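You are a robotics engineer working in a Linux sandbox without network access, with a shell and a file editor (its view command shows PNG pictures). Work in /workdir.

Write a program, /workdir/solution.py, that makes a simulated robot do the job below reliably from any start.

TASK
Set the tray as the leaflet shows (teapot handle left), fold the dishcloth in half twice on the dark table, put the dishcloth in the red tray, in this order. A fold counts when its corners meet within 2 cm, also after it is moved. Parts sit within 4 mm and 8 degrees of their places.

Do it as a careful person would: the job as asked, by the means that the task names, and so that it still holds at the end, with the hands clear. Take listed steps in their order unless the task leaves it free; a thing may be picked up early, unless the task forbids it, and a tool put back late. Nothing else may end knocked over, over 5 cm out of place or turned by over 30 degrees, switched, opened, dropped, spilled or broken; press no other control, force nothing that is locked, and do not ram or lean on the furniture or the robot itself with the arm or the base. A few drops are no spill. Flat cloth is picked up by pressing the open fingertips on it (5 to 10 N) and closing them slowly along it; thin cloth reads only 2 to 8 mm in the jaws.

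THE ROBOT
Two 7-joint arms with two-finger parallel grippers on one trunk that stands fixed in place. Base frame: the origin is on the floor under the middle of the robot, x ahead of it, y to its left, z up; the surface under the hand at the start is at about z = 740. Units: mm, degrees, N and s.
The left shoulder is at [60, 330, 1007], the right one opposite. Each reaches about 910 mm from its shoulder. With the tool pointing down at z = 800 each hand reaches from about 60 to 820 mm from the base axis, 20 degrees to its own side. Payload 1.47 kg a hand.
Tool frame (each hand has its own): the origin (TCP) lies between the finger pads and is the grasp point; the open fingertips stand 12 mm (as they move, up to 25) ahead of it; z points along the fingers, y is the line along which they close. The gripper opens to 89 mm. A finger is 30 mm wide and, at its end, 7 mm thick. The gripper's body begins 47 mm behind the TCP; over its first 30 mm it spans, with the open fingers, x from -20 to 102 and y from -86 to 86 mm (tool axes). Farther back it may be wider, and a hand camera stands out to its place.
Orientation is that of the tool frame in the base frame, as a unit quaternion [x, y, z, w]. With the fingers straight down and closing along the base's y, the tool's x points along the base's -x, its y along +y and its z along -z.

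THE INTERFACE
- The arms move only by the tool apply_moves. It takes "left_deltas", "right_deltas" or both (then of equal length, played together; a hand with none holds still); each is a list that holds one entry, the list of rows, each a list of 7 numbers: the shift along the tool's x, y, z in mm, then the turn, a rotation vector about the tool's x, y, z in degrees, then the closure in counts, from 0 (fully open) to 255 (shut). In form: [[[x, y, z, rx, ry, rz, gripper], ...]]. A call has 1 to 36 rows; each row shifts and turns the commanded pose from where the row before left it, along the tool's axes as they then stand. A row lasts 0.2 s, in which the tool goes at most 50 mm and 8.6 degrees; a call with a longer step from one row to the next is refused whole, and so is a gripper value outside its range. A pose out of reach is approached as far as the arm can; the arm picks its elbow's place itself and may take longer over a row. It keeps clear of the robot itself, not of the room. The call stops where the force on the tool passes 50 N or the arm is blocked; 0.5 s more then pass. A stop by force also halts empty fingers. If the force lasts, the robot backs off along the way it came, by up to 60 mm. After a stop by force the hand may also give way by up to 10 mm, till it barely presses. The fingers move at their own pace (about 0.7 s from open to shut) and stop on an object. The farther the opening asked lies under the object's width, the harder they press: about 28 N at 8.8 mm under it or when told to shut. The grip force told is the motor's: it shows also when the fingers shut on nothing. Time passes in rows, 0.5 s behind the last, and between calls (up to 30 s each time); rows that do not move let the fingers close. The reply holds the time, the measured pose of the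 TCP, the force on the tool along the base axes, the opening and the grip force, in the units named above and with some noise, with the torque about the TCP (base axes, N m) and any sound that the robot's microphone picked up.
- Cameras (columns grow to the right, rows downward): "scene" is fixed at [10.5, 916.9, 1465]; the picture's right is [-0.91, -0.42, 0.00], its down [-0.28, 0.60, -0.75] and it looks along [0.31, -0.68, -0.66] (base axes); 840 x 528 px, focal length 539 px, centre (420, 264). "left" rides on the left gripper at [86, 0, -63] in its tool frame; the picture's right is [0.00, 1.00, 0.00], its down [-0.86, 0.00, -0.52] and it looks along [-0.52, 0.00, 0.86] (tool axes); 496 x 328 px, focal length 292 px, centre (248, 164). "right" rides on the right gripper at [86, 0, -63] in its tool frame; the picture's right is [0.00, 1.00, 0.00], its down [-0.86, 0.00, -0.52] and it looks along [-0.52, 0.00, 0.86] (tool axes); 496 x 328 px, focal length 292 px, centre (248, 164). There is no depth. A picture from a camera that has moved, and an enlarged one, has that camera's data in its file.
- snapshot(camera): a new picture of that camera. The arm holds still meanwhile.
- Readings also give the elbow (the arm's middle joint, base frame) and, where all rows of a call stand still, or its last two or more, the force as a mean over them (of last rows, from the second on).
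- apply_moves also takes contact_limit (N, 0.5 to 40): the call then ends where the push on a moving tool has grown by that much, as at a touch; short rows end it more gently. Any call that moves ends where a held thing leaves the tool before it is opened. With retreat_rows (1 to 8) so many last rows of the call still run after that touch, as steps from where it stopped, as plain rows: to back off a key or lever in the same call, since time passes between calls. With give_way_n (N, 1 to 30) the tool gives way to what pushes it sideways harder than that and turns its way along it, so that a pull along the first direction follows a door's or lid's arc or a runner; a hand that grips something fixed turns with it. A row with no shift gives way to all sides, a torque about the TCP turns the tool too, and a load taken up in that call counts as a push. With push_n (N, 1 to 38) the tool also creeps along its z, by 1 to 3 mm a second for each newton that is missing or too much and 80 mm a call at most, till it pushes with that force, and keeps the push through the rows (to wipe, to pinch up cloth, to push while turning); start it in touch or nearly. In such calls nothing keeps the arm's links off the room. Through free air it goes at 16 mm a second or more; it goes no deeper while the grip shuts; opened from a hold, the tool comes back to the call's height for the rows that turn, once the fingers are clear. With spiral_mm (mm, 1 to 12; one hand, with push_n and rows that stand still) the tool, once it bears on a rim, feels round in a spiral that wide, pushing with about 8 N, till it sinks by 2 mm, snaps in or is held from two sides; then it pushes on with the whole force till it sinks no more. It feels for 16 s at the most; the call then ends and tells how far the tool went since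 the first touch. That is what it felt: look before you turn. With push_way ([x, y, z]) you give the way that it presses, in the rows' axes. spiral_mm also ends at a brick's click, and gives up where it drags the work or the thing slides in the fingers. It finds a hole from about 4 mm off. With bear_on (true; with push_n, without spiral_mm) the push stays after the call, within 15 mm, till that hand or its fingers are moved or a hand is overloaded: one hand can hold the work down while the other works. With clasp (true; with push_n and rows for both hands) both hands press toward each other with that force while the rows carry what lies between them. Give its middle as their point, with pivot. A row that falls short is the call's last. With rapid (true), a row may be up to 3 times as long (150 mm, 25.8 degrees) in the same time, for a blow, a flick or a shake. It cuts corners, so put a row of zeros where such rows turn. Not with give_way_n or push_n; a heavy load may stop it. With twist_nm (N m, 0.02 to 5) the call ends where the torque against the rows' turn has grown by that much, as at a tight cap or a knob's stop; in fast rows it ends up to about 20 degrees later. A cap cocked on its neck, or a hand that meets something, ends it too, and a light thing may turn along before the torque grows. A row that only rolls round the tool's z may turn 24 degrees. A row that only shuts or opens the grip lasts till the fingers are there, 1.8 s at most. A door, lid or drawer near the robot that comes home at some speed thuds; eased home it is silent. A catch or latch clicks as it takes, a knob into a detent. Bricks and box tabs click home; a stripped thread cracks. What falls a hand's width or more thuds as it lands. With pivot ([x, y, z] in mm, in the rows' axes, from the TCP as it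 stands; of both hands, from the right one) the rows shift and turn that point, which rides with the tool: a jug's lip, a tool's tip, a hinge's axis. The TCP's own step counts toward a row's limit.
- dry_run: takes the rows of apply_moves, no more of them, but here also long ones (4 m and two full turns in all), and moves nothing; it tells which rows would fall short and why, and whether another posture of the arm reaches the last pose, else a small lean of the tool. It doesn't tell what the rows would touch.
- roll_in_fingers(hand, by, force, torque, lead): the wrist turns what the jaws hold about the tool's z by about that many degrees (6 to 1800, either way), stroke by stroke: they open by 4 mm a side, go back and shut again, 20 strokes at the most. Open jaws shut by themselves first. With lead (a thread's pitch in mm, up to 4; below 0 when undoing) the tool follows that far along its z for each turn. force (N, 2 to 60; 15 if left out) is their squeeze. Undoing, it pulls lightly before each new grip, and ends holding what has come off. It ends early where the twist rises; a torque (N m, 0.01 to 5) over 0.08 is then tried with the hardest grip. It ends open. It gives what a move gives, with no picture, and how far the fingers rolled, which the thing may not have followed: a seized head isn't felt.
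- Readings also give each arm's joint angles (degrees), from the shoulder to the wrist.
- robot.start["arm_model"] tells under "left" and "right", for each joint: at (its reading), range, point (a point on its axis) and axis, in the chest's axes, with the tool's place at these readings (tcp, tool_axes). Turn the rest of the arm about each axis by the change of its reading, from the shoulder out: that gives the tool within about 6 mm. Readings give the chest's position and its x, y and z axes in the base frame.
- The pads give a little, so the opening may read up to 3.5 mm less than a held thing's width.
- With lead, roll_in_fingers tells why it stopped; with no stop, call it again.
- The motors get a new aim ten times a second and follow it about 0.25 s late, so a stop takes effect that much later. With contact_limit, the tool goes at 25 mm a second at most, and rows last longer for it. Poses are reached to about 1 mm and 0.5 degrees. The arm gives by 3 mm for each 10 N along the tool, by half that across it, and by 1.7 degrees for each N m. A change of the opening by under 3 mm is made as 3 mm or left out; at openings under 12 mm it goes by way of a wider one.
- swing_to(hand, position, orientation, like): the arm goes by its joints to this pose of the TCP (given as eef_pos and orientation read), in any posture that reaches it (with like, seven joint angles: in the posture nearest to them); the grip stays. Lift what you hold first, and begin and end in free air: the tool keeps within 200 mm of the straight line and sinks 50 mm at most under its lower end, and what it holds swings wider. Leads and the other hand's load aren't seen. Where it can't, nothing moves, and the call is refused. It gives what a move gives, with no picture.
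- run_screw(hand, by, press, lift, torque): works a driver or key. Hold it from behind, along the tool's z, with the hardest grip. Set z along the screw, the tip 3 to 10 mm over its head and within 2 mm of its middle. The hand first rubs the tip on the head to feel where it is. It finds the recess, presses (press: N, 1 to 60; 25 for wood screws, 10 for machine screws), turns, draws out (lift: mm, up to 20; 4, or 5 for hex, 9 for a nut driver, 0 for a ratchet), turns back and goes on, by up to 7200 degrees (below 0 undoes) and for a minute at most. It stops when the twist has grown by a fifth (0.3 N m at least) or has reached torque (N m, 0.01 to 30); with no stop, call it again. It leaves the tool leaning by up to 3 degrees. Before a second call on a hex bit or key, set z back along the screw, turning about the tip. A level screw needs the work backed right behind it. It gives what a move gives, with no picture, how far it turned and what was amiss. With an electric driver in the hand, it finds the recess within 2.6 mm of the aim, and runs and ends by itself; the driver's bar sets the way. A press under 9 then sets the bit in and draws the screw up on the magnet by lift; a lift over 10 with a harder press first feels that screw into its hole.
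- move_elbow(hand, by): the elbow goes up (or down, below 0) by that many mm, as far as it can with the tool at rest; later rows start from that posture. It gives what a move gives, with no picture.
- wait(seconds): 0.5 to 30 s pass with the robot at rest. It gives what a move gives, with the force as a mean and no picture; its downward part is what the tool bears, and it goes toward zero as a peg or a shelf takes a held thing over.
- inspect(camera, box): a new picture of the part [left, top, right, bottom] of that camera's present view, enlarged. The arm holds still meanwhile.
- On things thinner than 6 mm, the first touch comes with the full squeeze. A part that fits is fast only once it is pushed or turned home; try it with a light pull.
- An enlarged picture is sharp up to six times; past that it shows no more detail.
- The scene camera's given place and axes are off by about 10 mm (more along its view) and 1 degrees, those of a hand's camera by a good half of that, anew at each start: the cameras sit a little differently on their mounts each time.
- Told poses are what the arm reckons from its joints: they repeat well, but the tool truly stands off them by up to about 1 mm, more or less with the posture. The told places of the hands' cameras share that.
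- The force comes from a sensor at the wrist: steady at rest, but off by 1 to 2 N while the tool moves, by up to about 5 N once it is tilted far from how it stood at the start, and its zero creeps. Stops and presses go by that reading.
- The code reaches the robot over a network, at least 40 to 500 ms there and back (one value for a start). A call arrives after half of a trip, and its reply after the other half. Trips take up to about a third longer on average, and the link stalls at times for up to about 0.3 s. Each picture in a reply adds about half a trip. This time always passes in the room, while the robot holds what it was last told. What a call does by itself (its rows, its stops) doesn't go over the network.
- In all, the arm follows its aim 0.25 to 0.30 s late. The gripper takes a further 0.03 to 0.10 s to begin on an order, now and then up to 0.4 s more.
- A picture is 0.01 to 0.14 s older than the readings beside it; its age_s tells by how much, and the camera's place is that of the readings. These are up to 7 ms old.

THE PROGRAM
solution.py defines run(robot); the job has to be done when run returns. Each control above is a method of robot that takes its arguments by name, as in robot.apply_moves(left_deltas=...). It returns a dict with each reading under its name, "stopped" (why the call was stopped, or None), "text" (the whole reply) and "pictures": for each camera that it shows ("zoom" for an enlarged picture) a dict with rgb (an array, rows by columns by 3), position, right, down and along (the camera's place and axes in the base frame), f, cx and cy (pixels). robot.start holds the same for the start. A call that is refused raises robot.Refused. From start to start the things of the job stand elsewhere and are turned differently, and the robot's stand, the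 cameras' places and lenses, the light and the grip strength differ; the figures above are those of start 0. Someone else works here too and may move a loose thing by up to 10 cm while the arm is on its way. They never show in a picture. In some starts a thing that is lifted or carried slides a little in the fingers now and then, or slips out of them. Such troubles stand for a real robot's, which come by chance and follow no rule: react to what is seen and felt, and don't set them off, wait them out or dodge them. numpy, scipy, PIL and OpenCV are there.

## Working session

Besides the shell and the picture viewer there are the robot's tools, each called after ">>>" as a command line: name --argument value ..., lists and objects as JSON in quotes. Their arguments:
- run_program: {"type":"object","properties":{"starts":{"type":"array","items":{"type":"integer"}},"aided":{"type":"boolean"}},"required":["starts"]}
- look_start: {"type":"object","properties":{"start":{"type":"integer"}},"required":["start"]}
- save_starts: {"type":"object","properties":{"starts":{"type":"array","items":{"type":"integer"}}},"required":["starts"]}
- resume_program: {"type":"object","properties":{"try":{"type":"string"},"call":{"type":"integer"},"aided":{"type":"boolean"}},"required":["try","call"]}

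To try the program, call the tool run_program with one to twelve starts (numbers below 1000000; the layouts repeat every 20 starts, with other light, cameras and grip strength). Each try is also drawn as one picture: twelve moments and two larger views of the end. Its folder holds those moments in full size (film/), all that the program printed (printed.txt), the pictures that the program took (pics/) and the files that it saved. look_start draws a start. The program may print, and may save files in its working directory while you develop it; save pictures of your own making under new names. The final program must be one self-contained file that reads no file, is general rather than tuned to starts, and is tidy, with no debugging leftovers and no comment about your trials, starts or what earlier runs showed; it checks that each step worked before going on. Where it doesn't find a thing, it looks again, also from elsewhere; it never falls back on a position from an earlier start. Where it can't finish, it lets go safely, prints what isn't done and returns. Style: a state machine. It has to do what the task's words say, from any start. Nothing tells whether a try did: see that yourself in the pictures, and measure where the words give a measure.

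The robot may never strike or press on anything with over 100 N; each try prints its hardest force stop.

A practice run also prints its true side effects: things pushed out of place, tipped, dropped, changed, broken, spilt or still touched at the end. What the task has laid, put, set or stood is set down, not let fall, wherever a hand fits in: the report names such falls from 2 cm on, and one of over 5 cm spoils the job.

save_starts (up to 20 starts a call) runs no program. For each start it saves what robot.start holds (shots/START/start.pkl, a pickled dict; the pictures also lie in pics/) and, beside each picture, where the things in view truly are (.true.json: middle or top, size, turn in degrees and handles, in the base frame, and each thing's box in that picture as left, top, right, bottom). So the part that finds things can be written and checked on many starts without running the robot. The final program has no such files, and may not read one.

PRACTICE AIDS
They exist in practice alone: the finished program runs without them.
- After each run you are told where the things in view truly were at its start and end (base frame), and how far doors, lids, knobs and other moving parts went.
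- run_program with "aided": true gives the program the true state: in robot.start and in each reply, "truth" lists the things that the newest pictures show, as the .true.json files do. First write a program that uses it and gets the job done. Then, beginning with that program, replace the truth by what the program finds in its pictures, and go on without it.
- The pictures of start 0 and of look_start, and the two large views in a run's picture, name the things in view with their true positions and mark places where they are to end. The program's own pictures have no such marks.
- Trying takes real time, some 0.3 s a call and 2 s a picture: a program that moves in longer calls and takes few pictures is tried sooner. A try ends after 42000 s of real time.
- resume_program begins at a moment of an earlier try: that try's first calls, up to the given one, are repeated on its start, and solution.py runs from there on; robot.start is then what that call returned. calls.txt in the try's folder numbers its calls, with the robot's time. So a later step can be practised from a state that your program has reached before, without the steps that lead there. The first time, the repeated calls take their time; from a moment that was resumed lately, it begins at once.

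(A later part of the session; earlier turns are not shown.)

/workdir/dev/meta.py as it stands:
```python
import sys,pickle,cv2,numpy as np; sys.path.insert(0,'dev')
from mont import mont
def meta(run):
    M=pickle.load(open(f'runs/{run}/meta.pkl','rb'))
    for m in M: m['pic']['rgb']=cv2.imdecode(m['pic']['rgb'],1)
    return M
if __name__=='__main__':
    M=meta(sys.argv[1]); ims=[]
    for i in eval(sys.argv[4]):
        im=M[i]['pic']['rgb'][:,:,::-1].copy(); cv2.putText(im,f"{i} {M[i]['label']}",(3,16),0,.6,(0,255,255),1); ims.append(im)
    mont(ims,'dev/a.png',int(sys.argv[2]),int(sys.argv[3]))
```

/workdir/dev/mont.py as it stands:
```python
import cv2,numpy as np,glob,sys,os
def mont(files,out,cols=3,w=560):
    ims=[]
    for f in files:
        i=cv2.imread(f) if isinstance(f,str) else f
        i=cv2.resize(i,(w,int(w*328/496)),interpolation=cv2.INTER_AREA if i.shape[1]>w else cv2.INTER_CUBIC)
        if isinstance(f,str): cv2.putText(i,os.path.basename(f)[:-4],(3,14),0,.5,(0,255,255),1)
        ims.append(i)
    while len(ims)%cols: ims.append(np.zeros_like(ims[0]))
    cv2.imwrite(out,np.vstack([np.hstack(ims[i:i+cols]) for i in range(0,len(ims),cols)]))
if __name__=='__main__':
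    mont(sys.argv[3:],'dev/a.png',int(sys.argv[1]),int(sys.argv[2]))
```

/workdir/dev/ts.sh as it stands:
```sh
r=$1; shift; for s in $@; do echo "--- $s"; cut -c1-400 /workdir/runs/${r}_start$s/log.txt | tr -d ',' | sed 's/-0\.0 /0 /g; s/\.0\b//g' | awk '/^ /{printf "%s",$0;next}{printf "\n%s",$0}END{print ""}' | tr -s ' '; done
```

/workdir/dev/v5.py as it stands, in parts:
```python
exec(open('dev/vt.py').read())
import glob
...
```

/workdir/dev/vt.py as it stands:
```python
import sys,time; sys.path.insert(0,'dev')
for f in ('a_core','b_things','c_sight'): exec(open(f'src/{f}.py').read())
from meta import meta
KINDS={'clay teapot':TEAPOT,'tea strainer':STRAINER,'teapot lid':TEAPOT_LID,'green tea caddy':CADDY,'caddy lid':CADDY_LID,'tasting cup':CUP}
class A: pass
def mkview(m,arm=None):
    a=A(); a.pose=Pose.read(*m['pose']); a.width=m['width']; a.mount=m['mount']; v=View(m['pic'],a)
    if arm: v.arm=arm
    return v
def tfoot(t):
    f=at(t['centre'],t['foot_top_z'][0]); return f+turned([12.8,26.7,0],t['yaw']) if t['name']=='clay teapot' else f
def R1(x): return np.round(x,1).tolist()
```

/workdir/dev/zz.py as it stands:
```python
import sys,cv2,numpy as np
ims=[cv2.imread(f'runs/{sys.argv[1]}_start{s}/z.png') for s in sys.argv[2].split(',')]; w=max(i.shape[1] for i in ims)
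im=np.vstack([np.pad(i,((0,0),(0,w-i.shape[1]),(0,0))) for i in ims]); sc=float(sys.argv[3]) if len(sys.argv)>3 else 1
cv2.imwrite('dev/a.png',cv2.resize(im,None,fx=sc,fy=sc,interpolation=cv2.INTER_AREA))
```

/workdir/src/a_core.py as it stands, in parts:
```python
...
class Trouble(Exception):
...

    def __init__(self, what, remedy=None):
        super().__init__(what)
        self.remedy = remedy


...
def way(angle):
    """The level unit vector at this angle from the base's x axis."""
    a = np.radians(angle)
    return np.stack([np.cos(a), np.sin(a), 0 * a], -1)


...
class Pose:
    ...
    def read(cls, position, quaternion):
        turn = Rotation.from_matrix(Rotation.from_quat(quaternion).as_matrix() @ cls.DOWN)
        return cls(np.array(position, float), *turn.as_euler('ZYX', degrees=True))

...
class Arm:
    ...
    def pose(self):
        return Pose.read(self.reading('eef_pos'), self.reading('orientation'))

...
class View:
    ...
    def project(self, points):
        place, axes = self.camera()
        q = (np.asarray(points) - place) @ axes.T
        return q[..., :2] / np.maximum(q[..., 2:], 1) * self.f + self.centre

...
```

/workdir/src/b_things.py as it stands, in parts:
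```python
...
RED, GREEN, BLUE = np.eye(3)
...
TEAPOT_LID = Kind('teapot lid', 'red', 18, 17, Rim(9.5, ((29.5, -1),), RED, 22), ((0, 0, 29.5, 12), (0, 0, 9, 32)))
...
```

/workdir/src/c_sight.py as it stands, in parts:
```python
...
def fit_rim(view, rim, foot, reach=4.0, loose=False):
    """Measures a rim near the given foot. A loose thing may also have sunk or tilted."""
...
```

>>> run_program --starts '[106,107,108,109,110,111,112,115]' --aided true

```text
start 106: the program ran to its end; ended at 472 s after 269 calls; force stops 0; side effects: none; picture: runs/046_start106/film.png
truly, at the start (base frame, mm): clay teapot middle [292.0, 293.0, 772.0], turned 0.0 degrees; tea strainer middle [292.0, 444.0, 758.0], turned -4.0 degrees; teapot lid middle [262.0, 75.0, 756.0], turned -103.0 degrees; green tea caddy middle [349.0, 153.0, 775.0], turned 77.0 degrees; caddy lid middle [274.0, 165.0, 750.0], turned 89.0 degrees; tasting cup middle [631.0, 499.0, 765.0], turned -167.0 degrees; tasting cup middle [471.0, 522.0, 765.0], turned 70.0 degrees; tasting cup middle [381.0, 528.0, 765.0], turned -154.0 degrees; tasting cup middle [420.0, 424.0, 765.0], turned 22.0 degrees; dishcloth middle [378.0, -126.0, 741.0], its own corners [[189.0, -3.0, 741.0], [217.0, -274.0, 741.0], [559.0, -244.0, 741.0], [530.0, 28.0, 742.0]], 100% lying open; dark table top [530.0, 0.0, 740.0], turned -90.0 degrees; bamboo tea tray middle [485.0, 225.0, 748.0], turned -90.0 degrees; tea tray leaflet middle [701.0, 210.0, 873.0], turned -87.0 degrees; red tray middle [400.0, -400.0, 755.0], turned -90.0 degrees
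truly, at the end (base frame, mm): clay teapot middle [533.0, 272.0, 780.0], turned 179.0 degrees; tea strainer middle [519.0, 245.0, 796.0], turned -44.0 degrees; teapot lid middle [519.0, 245.0, 823.0], turned -13.0 degrees; green tea caddy middle [525.0, 137.0, 783.0], turned 72.0 degrees; caddy lid middle [526.0, 137.0, 814.0], turned 107.0 degrees; tasting cup middle [434.0, 321.0, 773.0], turned -155.0 degrees; tasting cup middle [433.0, 194.0, 773.0], turned -49.0 degrees; tasting cup middle [433.0, 258.0, 773.0], turned 126.0 degrees; tasting cup middle [432.0, 129.0, 773.0], turned -19.0 degrees; dishcloth middle [383.0, -49.0, 744.0], its own corners [[299.0, 25.0, 742.0], [310.0, 20.0, 752.0], [311.0, 13.0, 752.0], [311.0, 22.0, 741.0]], 28% lying open; towel basket top [400.0, -400.0, 745.0], turned -90.0 degrees; bamboo tea tray middle [485.0, 225.0, 748.0], turned -90.0 degrees; tea tray leaflet middle [701.0, 210.0, 873.0], turned -87.0 degrees; red tray middle [400.0, -400.0, 755.0], turned -90.0 degrees

start 107: the program ran to its end; ended at 398 s after 228 calls; force stops 0; side effects: none; picture: runs/046_start107/film.png
truly, at the start (base frame, mm): clay teapot middle [389.0, 343.0, 772.0], turned -6.0 degrees; tea strainer middle [338.0, 209.0, 758.0], turned 98.0 degrees; teapot lid middle [331.0, 126.0, 756.0], turned 94.0 degrees; green tea caddy middle [435.0, 198.0, 775.0], turned 83.0 degrees; caddy lid middle [452.0, 122.0, 750.0], turned 83.0 degrees; tasting cup middle [645.0, 488.0, 765.0], turned 62.0 degrees; tasting cup middle [624.0, 588.0, 765.0], turned 146.0 degrees; tasting cup middle [429.0, 483.0, 765.0], turned -67.0 degrees; tasting cup middle [451.0, 575.0, 765.0], turned -150.0 degrees; dishcloth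 middle [532.0, -87.0, 741.0], its own corners [[365.0, 66.0, 741.0], [349.0, -206.0, 741.0], [691.0, -233.0, 741.0], [707.0, 41.0, 742.0]], 100% lying open; dark table top [630.0, 50.0, 740.0], turned -90.0 degrees; towel basket top [500.0, -350.0, 745.0], turned -90.0 degrees; red end cap middle [500.0, 835.0, 753.0], turned 90.0 degrees; red end cap middle [500.0, 890.0, 753.0], turned 90.0 degrees; bamboo tea tray middle [585.0, 275.0, 748.0], turned -90.0 degrees
truly, at the end (base frame, mm): clay teapot middle [632.0, 322.0, 780.0], turned 180.0 degrees; tea strainer middle [621.0, 295.0, 796.0], turned 117.0 degrees; teapot lid middle [621.0, 295.0, 823.0], turned -165.0 degrees; green tea caddy middle [626.0, 187.0, 783.0], turned 70.0 degrees; caddy lid middle [626.0, 187.0, 814.0], turned 89.0 degrees; tasting cup middle [533.0, 243.0, 773.0], turned -88.0 degrees; tasting cup middle [534.0, 371.0, 773.0], turned -143.0 degrees; tasting cup middle [534.0, 179.0, 773.0], turned -106.0 degrees; tasting cup middle [533.0, 308.0, 773.0], turned -51.0 degrees; dishcloth middle [411.0, 13.0, 745.0], its own corners [[316.0, 67.0, 743.0], [319.0, 66.0, 753.0], [334.0, 60.0, 752.0], [326.0, 64.0, 741.0]], 27% lying open; dark table top [630.0, 50.0, 740.0], turned -90.0 degrees; bamboo tea tray middle [585.0, 275.0, 748.0], turned -90.0 degrees; tea tray leaflet middle [849.0, 274.0, 873.0], turned -87.0 degrees; red tray middle [500.0, -350.0, 755.0], turned -90.0 degrees

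start 108: the program ran to its end; ended at 415 s after 229 calls; force stops 0; side effects: none; picture: runs/046_start108/film.png
truly, at the start (base frame, mm): clay teapot middle [324.0, 327.0, 772.0], turned -3.0 degrees; tea strainer middle [302.0, 192.0, 758.0], turned 75.0 degrees; teapot lid middle [299.0, 106.0, 756.0], turned 96.0 degrees; green tea caddy middle [401.0, 210.0, 775.0], turned 91.0 degrees; caddy lid middle [417.0, 93.0, 750.0], turned -84.0 degrees; tasting cup middle [323.0, 465.0, 765.0], turned 72.0 degrees; tasting cup middle [492.0, 542.0, 765.0], turned -27.0 degrees; tasting cup middle [629.0, 555.0, 765.0], turned 134.0 degrees; tasting cup middle [429.0, 456.0, 765.0], turned -8.0 degrees; dishcloth middle [425.0, -88.0, 741.0], its own corners [[251.0, 57.0, 741.0], [248.0, -217.0, 741.0], [591.0, -227.0, 741.0], [594.0, 47.0, 742.0]], 100% lying open; dark table top [580.0, 50.0, 740.0], turned -90.0 degrees; towel basket top [450.0, -350.0, 745.0], turned -90.0 degrees; bamboo tea tray middle [535.0, 275.0, 748.0], turned -90.0 degrees; tea tray leaflet middle [762.0, 263.0, 873.0], turned -84.0 degrees; red tray middle [450.0, -350.0, 755.0], turned -90.0 degrees
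truly, at the end (base frame, mm): clay teapot middle [581.0, 321.0, 780.0], turned 179.0 degrees; tea strainer middle [569.0, 294.0, 796.0], turned 105.0 degrees; teapot lid middle [570.0, 294.0, 823.0], turned 136.0 degrees; green tea caddy middle [576.0, 188.0, 783.0], turned 72.0 degrees; caddy lid middle [576.0, 188.0, 814.0], turned -33.0 degrees; tasting cup middle [483.0, 243.0, 773.0], turned -68.0 degrees; tasting cup middle [482.0, 307.0, 773.0], turned 74.0 degrees; tasting cup middle [482.0, 371.0, 773.0], turned 135.0 degrees; tasting cup middle [483.0, 179.0, 773.0], turned -48.0 degrees; dishcloth middle [411.0, 3.0, 745.0], its own corners [[327.0, 73.0, 743.0], [339.0, 82.0, 755.0], [336.0, 62.0, 753.0], [339.0, 70.0, 741.0]], 28% lying open; dark table top [580.0, 50.0, 740.0], turned -90.0 degrees; towel basket top [450.0, -350.0, 745.0], turned -90.0 degrees; bamboo tea tray middle [535.0, 275.0, 748.0], turned -90.0 degrees; tea tray leaflet middle [762.0, 263.0, 873.0], turned -84.0 degrees; red tray middle [450.0, -350.0, 755.0], turned -90.0 degrees

start 109: the program ran to its end; ended at 415 s after 227 calls; force stops 0; side effects: none; picture: runs/046_start109/film.png
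truly, at the start (base frame, mm): clay teapot middle [340.0, 283.0, 772.0], turned -3.0 degrees; tea strainer middle [321.0, 150.0, 758.0], turned 110.0 degrees; teapot lid middle [314.0, 62.0, 756.0], turned 93.0 degrees; green tea caddy middle [405.0, 152.0, 775.0], turned 87.0 degrees; caddy lid middle [400.0, 66.0, 750.0], turned 94.0 degrees; tasting cup middle [390.0, 400.0, 765.0], turned 94.0 degrees; tasting cup middle [598.0, 442.0, 765.0], turned -101.0 degrees; tasting cup middle [514.0, 423.0, 765.0], turned -13.0 degrees; tasting cup middle [469.0, 545.0, 765.0], turned -31.0 degrees; dishcloth middle [436.0, -135.0, 741.0], its own corners [[254.0, 0.0, 741.0], [266.0, -273.0, 741.0], [609.0, -264.0, 741.0], [597.0, 9.0, 742.0]], 100% lying open; dark table top [580.0, 0.0, 740.0], turned -90.0 degrees; towel basket top [450.0, -400.0, 745.0], turned -90.0 degrees; bamboo tea tray middle [535.0, 225.0, 748.0], turned -90.0 degrees; red tray middle [450.0, -400.0, 755.0], turned -90.0 degrees
truly, at the end (base frame, mm): clay teapot middle [581.0, 272.0, 780.0], turned 179.0 degrees; tea strainer middle [569.0, 245.0, 796.0], turned 128.0 degrees; teapot lid middle [570.0, 245.0, 823.0], turned 173.0 degrees; green tea caddy middle [575.0, 136.0, 783.0], turned 79.0 degrees; caddy lid middle [575.0, 136.0, 814.0], turned 82.0 degrees; tasting cup middle [483.0, 129.0, 773.0], turned 54.0 degrees; tasting cup middle [483.0, 257.0, 773.0], turned 19.0 degrees; tasting cup middle [483.0, 194.0, 773.0], turned -124.0 degrees; tasting cup middle [483.0, 322.0, 773.0], turned 30.0 degrees; dishcloth middle [413.0, -45.0, 745.0], its own corners [[326.0, 20.0, 742.0], [332.0, 19.0, 751.0], [338.0, 13.0, 753.0], [335.0, 17.0, 741.0]], 27% lying open; dark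 table top [580.0, 0.0, 740.0], turned -90.0 degrees; towel basket top [450.0, -400.0, 745.0], turned -90.0 degrees; bamboo tea tray middle [535.0, 225.0, 748.0], turned -90.0 degrees; tea tray leaflet middle [794.0, 179.0, 873.0], turned -96.0 degrees; red tray middle [450.0, -400.0, 755.0], turned -90.0 degrees

start 110: the program ran to its end; ended at 507 s after 261 calls; force stops 0; side effects: none; picture: runs/046_start110/film.png
truly, at the start (base frame, mm): clay teapot middle [274.0, 381.0, 772.0], turned -10.0 degrees; tea strainer middle [232.0, 251.0, 758.0], turned 99.0 degrees; teapot lid middle [245.0, 170.0, 756.0], turned 87.0 degrees; green tea caddy middle [549.0, 506.0, 775.0], turned -78.0 degrees; caddy lid middle [341.0, 224.0, 750.0], turned 94.0 degrees; tasting cup middle [315.0, 514.0, 765.0], turned -79.0 degrees; tasting cup middle [650.0, 605.0, 765.0], turned -61.0 degrees; tasting cup middle [460.0, 543.0, 765.0], turned 46.0 degrees; tasting cup middle [345.0, 623.0, 765.0], turned 60.0 degrees; dishcloth middle [428.0, -33.0, 741.0], its own corners [[243.0, 97.0, 741.0], [261.0, -175.0, 741.0], [604.0, -158.0, 741.0], [586.0, 115.0, 742.0]], 100% lying open; dark table top [530.0, 100.0, 740.0], turned -90.0 degrees; towel basket top [400.0, -300.0, 745.0], turned -90.0 degrees; bamboo tea tray middle [485.0, 325.0, 748.0], turned -90.0 degrees; red tray middle [400.0, -300.0, 755.0], turned -90.0 degrees; tea tray leaflet middle [721.0, 326.0, 873.0], turned -96.0 degrees
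truly, at the end (base frame, mm): clay teapot middle [530.0, 373.0, 780.0], turned -176.0 degrees; tea strainer middle [520.0, 347.0, 796.0], turned -114.0 degrees; teapot lid middle [520.0, 347.0, 823.0], turned 134.0 degrees; green tea caddy middle [526.0, 237.0, 783.0], turned -98.0 degrees; caddy lid middle [526.0, 237.0, 814.0], turned 105.0 degrees; tasting cup middle [432.0, 230.0, 773.0], turned -139.0 degrees; tasting cup middle [434.0, 421.0, 773.0], turned -91.0 degrees; tasting cup middle [433.0, 293.0, 773.0], turned -94.0 degrees; tasting cup middle [433.0, 358.0, 773.0], turned 140.0 degrees; dishcloth middle [386.0, 62.0, 745.0], its own corners [[312.0, 138.0, 742.0], [322.0, 147.0, 749.0], [322.0, 136.0, 748.0], [322.0, 134.0, 741.0]], 28% lying open; towel basket top [400.0, -300.0, 745.0], turned -90.0 degrees; bamboo tea tray middle [485.0, 325.0, 748.0], turned -90.0 degrees; tea tray leaflet middle [721.0, 326.0, 873.0], turned -96.0 degrees; red tray middle [400.0, -300.0, 755.0], turned -90.0 degrees

start 111: the program ran to its end; ended at 412 s after 223 calls; force stops 0; side effects: none; picture: runs/046_start111/film.png
truly, at the start (base frame, mm): clay teapot middle [415.0, 356.0, 772.0], turned -3.0 degrees; tea strainer middle [331.0, 190.0, 758.0], turned 95.0 degrees; teapot lid middle [345.0, 109.0, 756.0], turned 84.0 degrees; green tea caddy middle [442.0, 223.0, 775.0], turned 100.0 degrees; caddy lid middle [576.0, 94.0, 750.0], turned 160.0 degrees; tasting cup middle [613.0, 477.0, 765.0], turned -10.0 degrees; tasting cup middle [518.0, 539.0, 765.0], turned 152.0 degrees; tasting cup middle [681.0, 586.0, 765.0], turned -40.0 degrees; tasting cup middle [411.0, 516.0, 765.0], turned 85.0 degrees; dishcloth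 middle [469.0, -90.0, 741.0], its own corners [[296.0, 56.0, 741.0], [292.0, -218.0, 741.0], [634.0, -228.0, 741.0], [638.0, 45.0, 742.0]], 100% lying open; dark table top [630.0, 50.0, 740.0], turned -90.0 degrees; towel basket top [500.0, -350.0, 745.0], turned -90.0 degrees; bamboo tea tray middle [585.0, 275.0, 748.0], turned -90.0 degrees; tea tray leaflet middle [826.0, 205.0, 873.0], turned -78.0 degrees; red tray middle [500.0, -350.0, 755.0], turned -90.0 degrees
truly, at the end (base frame, mm): clay teapot middle [628.0, 322.0, 780.0], turned -175.0 degrees; tea strainer middle [617.0, 295.0, 796.0], turned 142.0 degrees; teapot lid middle [616.0, 295.0, 823.0], turned 135.0 degrees; green tea caddy middle [625.0, 186.0, 783.0], turned 80.0 degrees; caddy lid middle [625.0, 186.0, 814.0], turned -130.0 degrees; tasting cup middle [532.0, 179.0, 773.0], turned -50.0 degrees; tasting cup middle [532.0, 242.0, 773.0], turned 32.0 degrees; tasting cup middle [534.0, 372.0, 773.0], turned 30.0 degrees; tasting cup middle [533.0, 308.0, 773.0], turned -175.0 degrees; dishcloth middle [406.0, 0.0, 745.0], its own corners [[319.0, 75.0, 743.0], [330.0, 64.0, 751.0], [331.0, 54.0, 752.0], [331.0, 74.0, 741.0]], 28% lying open; dark table top [630.0, 50.0, 740.0], turned -90.0 degrees; towel basket top [500.0, -350.0, 745.0], turned -90.0 degrees; bamboo tea tray middle [585.0, 275.0, 748.0], turned -90.0 degrees; tea tray leaflet middle [826.0, 205.0, 873.0], turned -78.0 degrees; red tray middle [500.0, -350.0, 755.0], turned -90.0 degrees

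start 112: the program ran to its end; ended at 424 s after 236 calls; force stops 0; side effects: none; picture: runs/046_start112/film.png
truly, at the start (base frame, mm): clay teapot middle [309.0, 373.0, 772.0], turned -1.0 degrees; tea strainer middle [246.0, 188.0, 758.0], turned 69.0 degrees; teapot lid middle [267.0, 101.0, 756.0], turned 89.0 degrees; green tea caddy middle [342.0, 191.0, 775.0], turned 100.0 degrees; caddy lid middle [350.0, 109.0, 750.0], turned 85.0 degrees; tasting cup middle [265.0, 505.0, 765.0], turned 41.0 degrees; tasting cup middle [435.0, 468.0, 765.0], turned 103.0 degrees; tasting cup middle [454.0, 573.0, 765.0], turned -117.0 degrees; tasting cup middle [639.0, 484.0, 765.0], turned 52.0 degrees; dishcloth middle [370.0, -80.0, 741.0], its own corners [[199.0, 68.0, 741.0], [191.0, -205.0, 741.0], [533.0, -221.0, 741.0], [541.0, 53.0, 742.0]], 100% lying open; dark table top [530.0, 50.0, 740.0], turned -90.0 degrees; towel basket top [400.0, -350.0, 745.0], turned -90.0 degrees; bamboo tea tray middle [485.0, 275.0, 748.0], turned -90.0 degrees; tea tray leaflet middle [752.0, 202.0, 873.0], turned -87.0 degrees; red tray middle [400.0, -350.0, 755.0], turned -90.0 degrees
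truly, at the end (base frame, mm): clay teapot middle [530.0, 323.0, 780.0], turned -177.0 degrees; tea strainer middle [517.0, 297.0, 796.0], turned 111.0 degrees; teapot lid middle [517.0, 298.0, 823.0], turned -177.0 degrees; green tea caddy middle [526.0, 187.0, 783.0], turned 90.0 degrees; caddy lid middle [526.0, 187.0, 814.0], turned 77.0 degrees; tasting cup middle [433.0, 242.0, 773.0], turned -99.0 degrees; tasting cup middle [434.0, 179.0, 773.0], turned 62.0 degrees; tasting cup middle [433.0, 307.0, 773.0], turned -17.0 degrees; tasting cup middle [433.0, 370.0, 773.0], turned 52.0 degrees; dishcloth middle [394.0, -1.0, 745.0], its own corners [[305.0, 61.0, 742.0], [312.0, 64.0, 751.0], [322.0, 59.0, 752.0], [317.0, 59.0, 741.0]], 27% lying open; dark table top [530.0, 50.0, 740.0], turned -90.0 degrees; bamboo tea tray middle [485.0, 275.0, 748.0], turned -90.0 degrees; tea tray leaflet middle [752.0, 202.0, 873.0], turned -87.0 degrees; red tray middle [400.0, -350.0, 755.0], turned -90.0 degrees

start 115: the program ran to its end; ended at 234 s after 108 calls; force stops 0; side effects: none; picture: runs/046_start115/film.png
truly, at the start (base frame, mm): clay teapot middle [361.0, 380.0, 772.0], turned 1.0 degrees; tea strainer middle [326.0, 255.0, 758.0], turned 90.0 degrees; teapot lid middle [287.0, 166.0, 756.0], turned 92.0 degrees; green tea caddy middle [311.0, 520.0, 775.0], turned 139.0 degrees; caddy lid middle [401.0, 169.0, 750.0], turned 104.0 degrees; tasting cup middle [461.0, 614.0, 765.0], turned -47.0 degrees; tasting cup middle [621.0, 515.0, 765.0], turned 72.0 degrees; tasting cup middle [395.0, 517.0, 765.0], turned 165.0 degrees; tasting cup middle [562.0, 624.0, 765.0], turned 100.0 degrees; dishcloth middle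 [487.0, -35.0, 741.0], its own corners [[323.0, 120.0, 741.0], [302.0, -152.0, 741.0], [644.0, -184.0, 741.0], [664.0, 89.0, 742.0]], 100% lying open; dark table top [580.0, 100.0, 740.0], turned -90.0 degrees; towel basket top [450.0, -300.0, 745.0], turned -90.0 degrees; bamboo tea tray middle [535.0, 325.0, 748.0], turned -90.0 degrees; red tray middle [450.0, -300.0, 755.0], turned -90.0 degrees
truly, at the end (base frame, mm): clay teapot middle [581.0, 373.0, 780.0], turned -179.0 degrees; teapot lid middle [567.0, 346.0, 823.0], turned 135.0 degrees; green tea caddy middle [311.0, 520.0, 775.0], turned 139.0 degrees; caddy lid middle [401.0, 169.0, 750.0], turned 104.0 degrees; tasting cup middle [461.0, 614.0, 765.0], turned -47.0 degrees; tasting cup middle [621.0, 515.0, 765.0], turned 72.0 degrees; tasting cup middle [395.0, 517.0, 765.0], turned 165.0 degrees; tasting cup middle [562.0, 624.0, 765.0], turned 100.0 degrees; dishcloth middle [487.0, -35.0, 741.0], its own corners [[323.0, 120.0, 741.0], [302.0, -152.0, 741.0], [644.0, -184.0, 741.0], [664.0, 89.0, 742.0]], 100% lying open; dark table top [580.0, 100.0, 740.0], turned -90.0 degrees; towel basket top [450.0, -300.0, 745.0], turned -90.0 degrees; red tray middle [450.0, -300.0, 755.0], turned -90.0 degrees; red end cap middle [450.0, 885.0, 753.0], turned 90.0 degrees; orange offer flag middle [530.0, 900.0, 773.0], turned -90.0 degrees; red end cap middle [450.0, 940.0, 753.0], turned 90.0 degrees; sign post middle [580.0, 1000.0, 827.0], turned 90.0 degrees
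```

```bash
cd /workdir; sh dev/ts.sh 046 106 107 108 109 110 111 112 115; python3 dev/zz.py 046 106,107,108,109,110,111,112,115 0.8
```

```text
--- 106

spiral 838.6 [4.5 -1.3 -8.4]
TROUBLE grip the cup is not where it was 290.5 pic 54 [-46.9 -19.2 0 0] 65.5 [630.9 499.6 828.5]
TEA END 0 370.9
pics 71
PAR (34 48 11 0)
fold1 e1 [[-4 1] [-13 2]] e2 [[1 -274] [-8 -273]] max 275 h 15 sheet [179.2 285.5] -1.3 True bal [(-1.6 0.02) (-2.2 0.14) (-2.5 0.39)] z [0.4 0.7] w [8.1 9.6] w 8.5 4.4
open [[10 -13 18] [12 -32 21] [12 -2 -1]] max 40 34 h 25
press [[11 -5 10] [12 -12 10] [12 -3 -1]] max 19 16 h 19
--- 107

spiral 839.3 [3.3 -1.2 -7.8]
TEA END 0 296.7
pics 54
PAR (28 52 11 0)
fold1 e1 [[-7 3] [-8 5]] e2 [[2 -274] [1 -272]] max 277 h 17 sheet [178 288] 0 False bal [(-1.6 0.11) (-2 0.33) (-2 0.36)] z [0 1] w [3.9 6] w 5.7 4.4
open [[2 -8 15] [11 -32 20] [9 -5 -2]] max 39 33 h 30
press [[3 -1 10] [18 -7 9] [10 -3 -2]] max 21 19 h 27
--- 108

spiral 839.8 [0.5 0 -6.8]
TEA END 0 312.7
pics 55
PAR (34 48 11 0)
fold1 e1 [[-5 2] [-13 3]] e2 [[1 -273] [-7 -272]] max 275 h 17 sheet [178 283.1] -1.7 True bal [(-1.6 0.04) (-2.1 0.29)] z [-0.1 0.1] w [3.9 8.1] w 7.6 3.9
open [[11 -13 28] [10 -23 19] [12 -3 -2]] max 32 25 h 31
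press [[12 9 12] [9 -11 10] [12 -3 -2]] max 20 20 h 23
--- 109

spiral 838.9 [-1.3 -0.3 -9.1]
TEA END 0 309.3
pics 54
PAR (28 52 11 0)
fold1 e1 [[-4 2] [-9 3]] e2 [[-1 -274] [-6 -273]] max 276 h 15 sheet [178.9 288.1] -0.7 False bal [(-1.6 -0.06) (-2.3 0.23) (-2.3 0.23)] z [0.1 0.7] w [7.2 6.8] w 6.5 6.8
open [[6 -6 16] [13 -16 17] [9 -2 -1]] max 26 20 h 36
press [[6 -1 9] [12 -7 11] [9 -3 -1]] max 17 13 h 21
--- 110

TROUBLE grip the strainer is not where it was 104.9 pic 19 [-26.5 -59.5 0 0] 74.1 [234.7 250.2 812.3]
slide teapot lid 39 [3.4 2 0] err [3.8 -1.9 0.8 0]
spiral 855.3 [10.2 0.2 -4.9]
spiral 841.5 [0.6 0.1 -8.3]
TEA END 0 392.6
pics 70
PAR (28 52 11 0)
fold1 e1 [[-4 1] [-11 2]] e2 [[2 -274] [-5 -273]] max 275 h 15 sheet [178.1 286] -1.4 True bal [(-1.6 0.12) (-2 -0.03) (-2.6 0.37) (-2.6 0.34)] z [0.1 1.1] w [4.8 6.1] w 4.1 4.8
open [[7 -10 20] [8 -15 4] [10 -3 -2]] max 23 17 h 25
press [[10 9 7] [10 -2 6] [10 -4 -1]] max 15 13 h 24
--- 111

slide teapot lid 23 [4.1 3.4 0] err [3.1 -2.7 0.8 0]
spiral 856.2 [-2.3 -4 -7]
off teapot lid [2.9 0 0 0]
spiral 840 [0.6 -0.1 -7.3]
TEA END 0 301
pics 54
PAR (34 48 11 0)
fold1 e1 [[-2 1] [-12 1]] e2 [[3 -273] [-7 -273]] max 274 h 14 sheet [176.7 282] -0.8 True bal [(-1.6 0.05) (-2.1 -0.04) (-2.8 0.47) (-2.5 0.27)] z [0.5 0.8] w [5.6 7.6] w 7.6 4.3
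open [[10 -13 13] [12 -27 18] [12 -1 -2]] max 34 29 h 26
press [[11 -11 8] [12 -21 9] [12 -1 -2]] max 25 24 h 19
--- 112

slide teapot lid 25 [4.5 2.2 0] err [4 -2.5 0.6 0]
spiral 854.8 [0.3 0.5 -6.2]
off teapot lid [2.4 -2.7 0 0]
spiral 840.1 [-0.2 -0.4 -8.1]
TEA END 0 321.8
pics 56
PAR (28 48 11 0)
fold1 e1 [[-6 3] [-12 3]] e2 [[2 -273] [-4 -273]] max 276 h 17 sheet [177.5 284.2] -0.3 True bal [(-1.6 -0.03) (-2.3 0.22)] z [-0.4 1] w [4.1 8.1] w 6.4 4.1
open [[7 -2 15] [19 -15 19] [12 -2 -1]] max 30 24 h 30
press [[7 3 9] [17 -2 10] [12 -2 -1]] max 19 17 h 25
--- 115

slide teapot lid 23 [5.8 3.1 0] err [5.3 -3.8 0.4 0]
spiral 856.7 [3.9 -2.4 -7.9]
TROUBLE check the teapot lid is not where it was set 155.2 pic 25 [6.1 -3.2 0 0] 26.1 [565.5 345.9 928.9]
TROUBLE survey the teapot lid was not found 179.8 pic 41 [6.1 -3.2 0 0] 88.8 [418.6 704.2 1070.9]
TEA END 7 232.5[ WARN:0@0.046] global loadsave.cpp:275 findDecoder imread_('runs/046_start115/z.png'): can't open/read file: check file path/integrity
Traceback (most recent call last):
  File "/workdir/dev/zz.py", line 2, in <module>
    ims=[cv2.imread(f'runs/{sys.argv[1]}_start{s}/z.png') for s in sys.argv[2].split(',')]; w=max(i.shape[1] for i in ims)
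                                                                                              ~~~^^^^^^^^^^^^^^^^^^^^^^^^^
  File "/workdir/dev/zz.py", line 2, in <genexpr>
    ims=[cv2.imread(f'runs/{sys.argv[1]}_start{s}/z.png') for s in sys.argv[2].split(',')]; w=max(i.shape[1] for i in ims)
                                                                                                  ^^^^^^^
AttributeError: 'NoneType' object has no attribute 'shape'
```

```bash
cd /workdir && python3 dev/zz.py 046 106,107,108,109,110,111,112 0.9
```

```text
(no output)
```

View /workdir/dev/a.png

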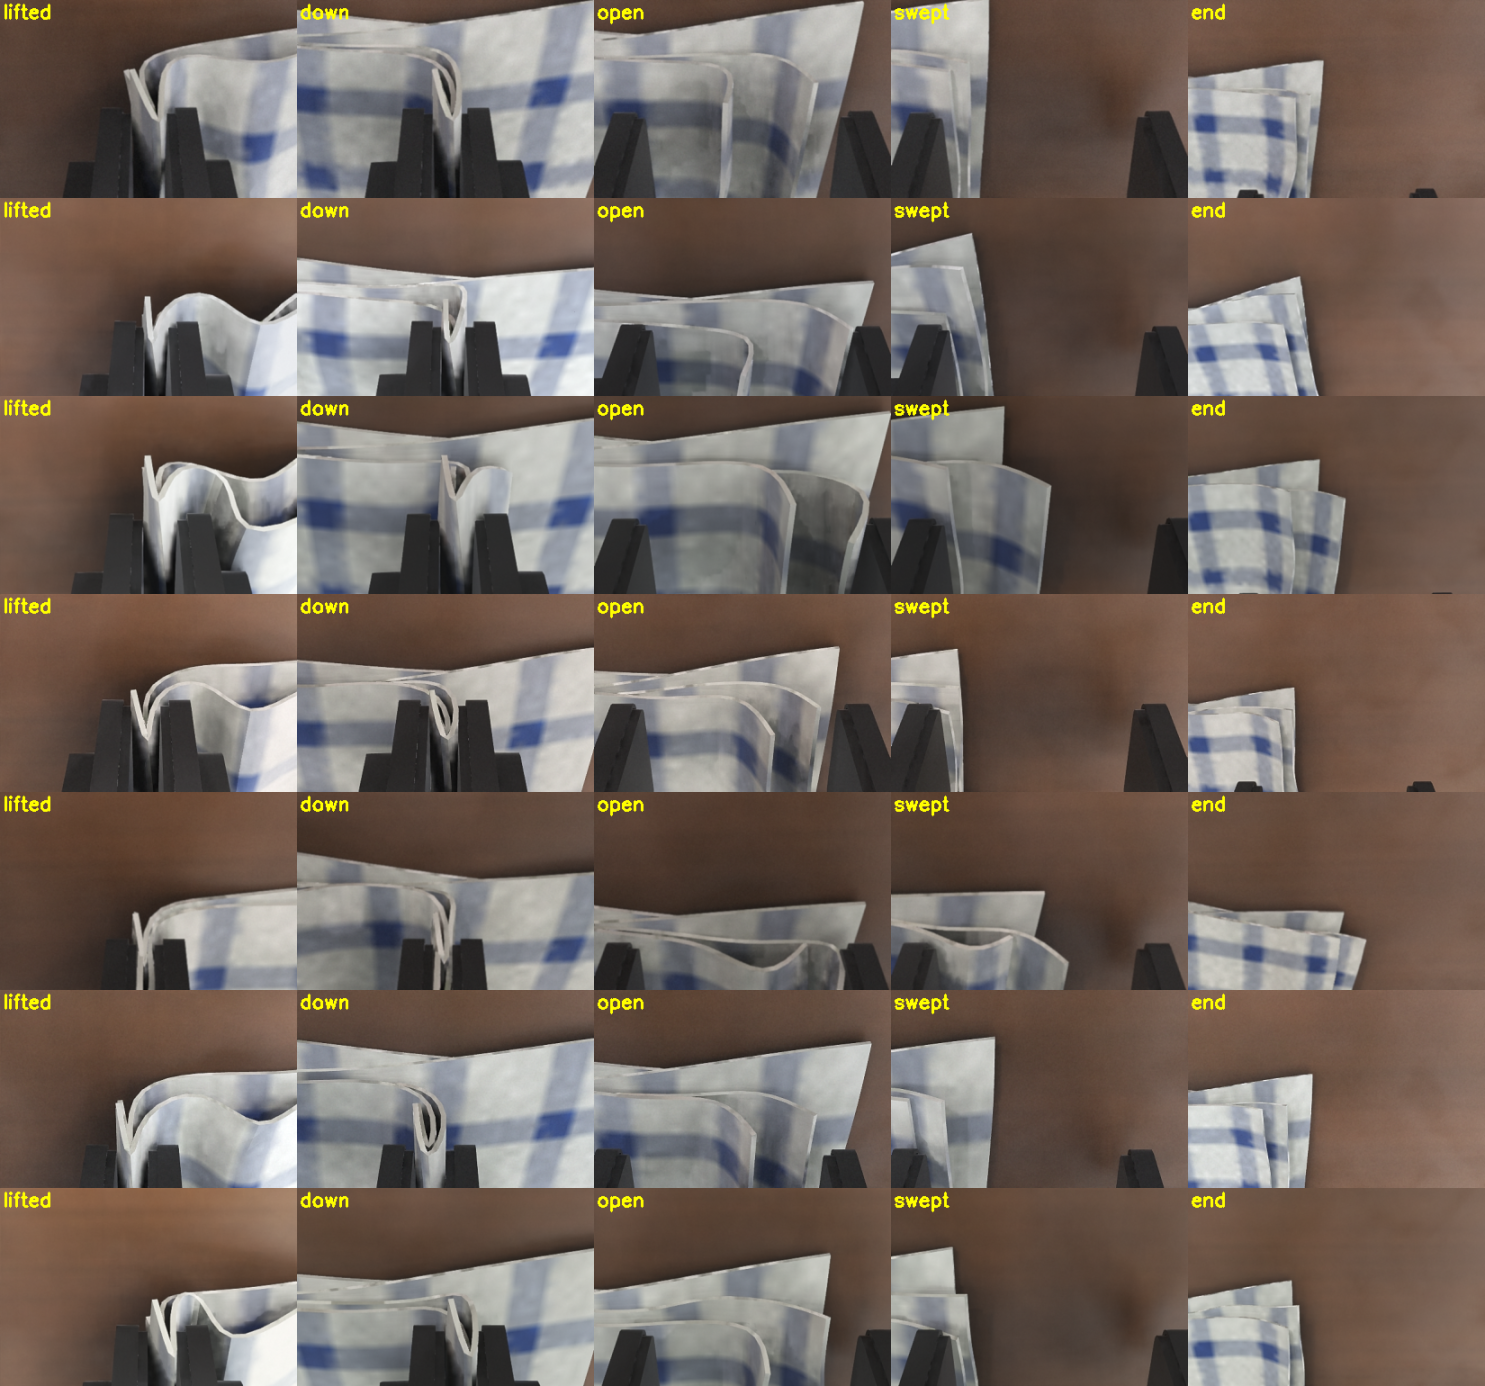

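```bash
cd /workdir && cat > dev/v6.py <<'EOF'
exec(open('dev/vt.py').read())
import glob
from mont import mont
ims=[]; res={}
for run in sorted(glob.glob('runs/04[456]_*')):
    M=meta(run[5:])
    for i,m in enumerate(M):
        if m['label']!='carry' or M[i-1]['label']!='__init__': continue
        out=[]
        for m in M[i-1:i+1]:
            v=mkview(m); t=min([t for t in m['truth'] if t['name'] in KINDS],key=lambda t:np.linalg.norm(tfoot(t)+Z*KINDS[t['name']].grip-v.pose.p)); kind=KINDS[t['name']]
            f=fit_rim(v,kind.rim,tfoot(t),5,True); out.append(((f.foot-tfoot(t))@v.pose.axes,f.axis@v.pose.axes*57,f.seen,f.support))
            if kind is TEAPOT_LID and len(ims)<16:
                im=m['pic']['rgb'][:,:,::-1].copy(); r=Rotation.align_vectors([f.axis],[Z])[0]
                for p in v.project(f.foot+r.apply(29.5*way(np.arange(0,360,10))+Z*9.5)): cv2.circle(im,tuple(np.rint(p).astype(int).tolist()),1,(0,255,0),-1)
                if run[-3:]>'105': ims.append(im[110:328,110:386])
        res.setdefault(kind.name,[]).append((run[-3:],R1(out[1][0]-out[0][0]),np.rint(out[1][1]-out[0][1])[:2].astype(int).tolist(),int(out[0][3]*100),int(out[1][3]*100)))
for k in res: print(k,str([r for r in res[k] if np.linalg.norm(r[1])>1.5 or k=='teapot lid']).replace(' ',''),'min support',np.percentile([min(r[3:]) for r in res[k]],[10,50]))
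mont(ims,'dev/b.png',6,276)
EOF
python3 dev/v6.py
```

```text
teapot [('101',[0.1,-1.3,-4.7],[3,1],98,95),('102',[1.7,-0.7,-0.8],[0,0],100,100),('104',[3.1,1.1,-1.7],[-1,0],100,98),('107',[-0.3,-3.1,-0.5],[0,0],94,100)] min support [93.2 97. ]
strainer [('101',[-0.1,1.2,-2.7],[1,-4],99,86)] min support [86.6 95. ]
teapot lid [('101',[1.3,-0.3,-0.4],[0,-2],92,70),('100',[0.8,0.6,-2.7],[2,-1],86,72),('102',[9.9,-3.6,-12.6],[-7,5],89,60),('104',[2.1,-0.2,-5.5],[4,1],87,62),('105',[15.8,1.8,-17.2],[-10,-3],87,51),('106',[1.4,-0.3,-1.8],[-1,-1],94,46),('107',[1.0,0.4,-0.2],[0,0],92,65),('108',[6.7,5.2,-6.7],[-7,-10],86,58),('109',[-0.3,0.3,0.1],[0,1],91,67),('110',[2.9,2.9,-5.8],[1,-7],86,44),('111',[4.9,4.4,-4.1],[-6,-8],89,63),('112',[8.2,4.2,-13.0],[-1,-13],84,64),('115',[5.9,3.6,-9.9],[1,-5],90,63)] min support [47. 63.]
caddy [('107',[-0.8,-1.3,-0.6],[0,0],100,100)] min support [100. 100.]
caddy lid [('104',[2.6,0.7,-1.1],[1,0],100,97),('105',[0.1,2.0,-0.9],[1,0],100,86),('106',[1.6,0.1,-1.9],[-2,1],100,92),('107',[1.1,0.2,-1.2],[0,0],100,90)] min support [90. 97.]
cup [('101',[-0.2,1.5,-0.6],[0,0],100,94),('102',[-1.1,-3.3,1.7],[1,4],75,75),('104',[1.1,-1.1,-0.6],[0,0],100,97),('105',[1.7,-1.0,-0.4],[-1,0],89,89),('105',[1.2,-0.3,-1.0],[0,0],100,93),('106',[-1.4,0.5,0.6],[1,0],78,74),('107',[-2.4,0.2,-0.1],[1,0],100,100),('107',[-1.2,2.3,0.6],[0,0],98,97),('107',[-4.3,-0.3,-3.3],[6,1],100,63),('108',[0.9,-1.3,0.3],[0,0],100,98),('111',[-0.5,1.5,-0.3],[0,0],100,98),('112',[-11.4,-1.3,2.5],[7,1],97,55)] min support [78.3 98. ]
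```

View /workdir/dev/b.png

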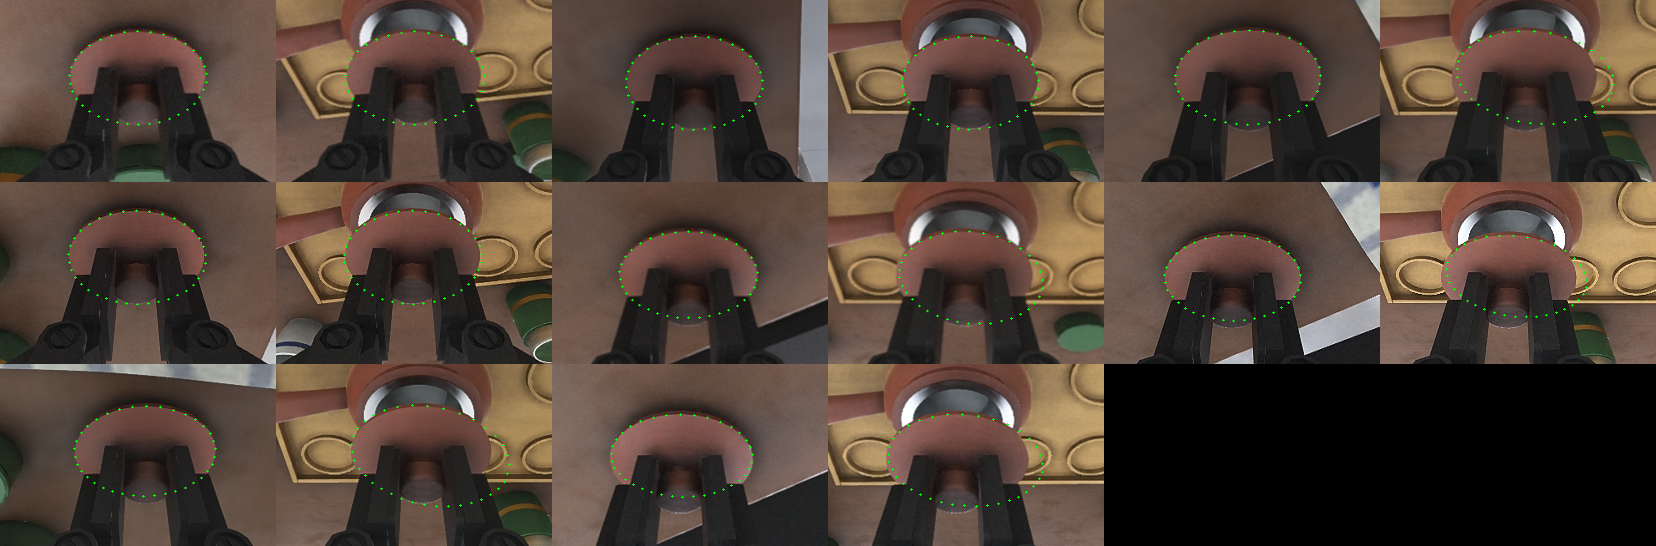

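```bash
cd /workdir && cat > dev/v7.py <<'EOF'
exec(open('dev/vt.py').read())
import glob
D=[]
for run in sorted(glob.glob('runs/04[56]_*')):
    for m in meta(run[5:]):
        t=[t for t in m['truth'] if t['name']=='teapot lid']
        if t and m['mount'].any() and m['arm']=='left':
            v=mkview(m); f=tfoot(t[0])
            if fit_rim(v,TEAPOT_LID.rim,f).seen>(.8 if m['width']>20 else .3): D.append((v,f,('hand '+m['label']) if m['width']<20 else 'placed' if f[2]>790 else 'table'))
for g in (0,.5,.75,1):
    rim=TEAPOT_LID.rim._replace(tone=RED-g*GREEN); res={}
    for v,f,l in D:
        r=fit_rim(v,rim,f+[1,1,0],5,l[:4]=='hand'); res.setdefault(l,[]).append((r.support*100,np.linalg.norm(r.foot-f)))
    print(g,{l:(len(r),R1(np.percentile(np.array(r)[:,0],[5,50])),R1(np.percentile(np.array(r)[:,1],[50,95]))) for l,r in res.items()})
EOF
python3 dev/v7.py
```

```text
0 {'table': (76, [82.3, 100.0], [1.1, 3.0]), 'hand __init__': (12, [85.8, 88.3], [1.4, 2.3]), 'hand carry': (12, [48.6, 56.8], [13.2, 23.6]), 'placed': (35, [73.2, 95.4], [0.7, 1.7])}
0.5 {'table': (76, [84.4, 100.0], [1.1, 3.1]), 'hand __init__': (12, [84.0, 86.5], [1.4, 2.3]), 'hand carry': (12, [22.8, 45.0], [5.7, 20.6]), 'placed': (35, [76.4, 94.4], [0.7, 1.7])}
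0.75 {'table': (76, [68.6, 100.0], [1.0, 3.1]), 'hand __init__': (12, [77.8, 83.1], [2.3, 3.1]), 'hand carry': (12, [50.7, 59.3], [2.6, 5.1]), 'placed': (35, [53.2, 77.8], [0.8, 2.2])}
1 {'table': (76, [64.8, 87.5], [1.5, 4.1]), 'hand __init__': (12, [77.8, 84.0], [1.2, 3.0]), 'hand carry': (12, [78.3, 83.1], [1.7, 3.7]), 'placed': (35, [30.1, 44.4], [1.4, 2.7])}
```

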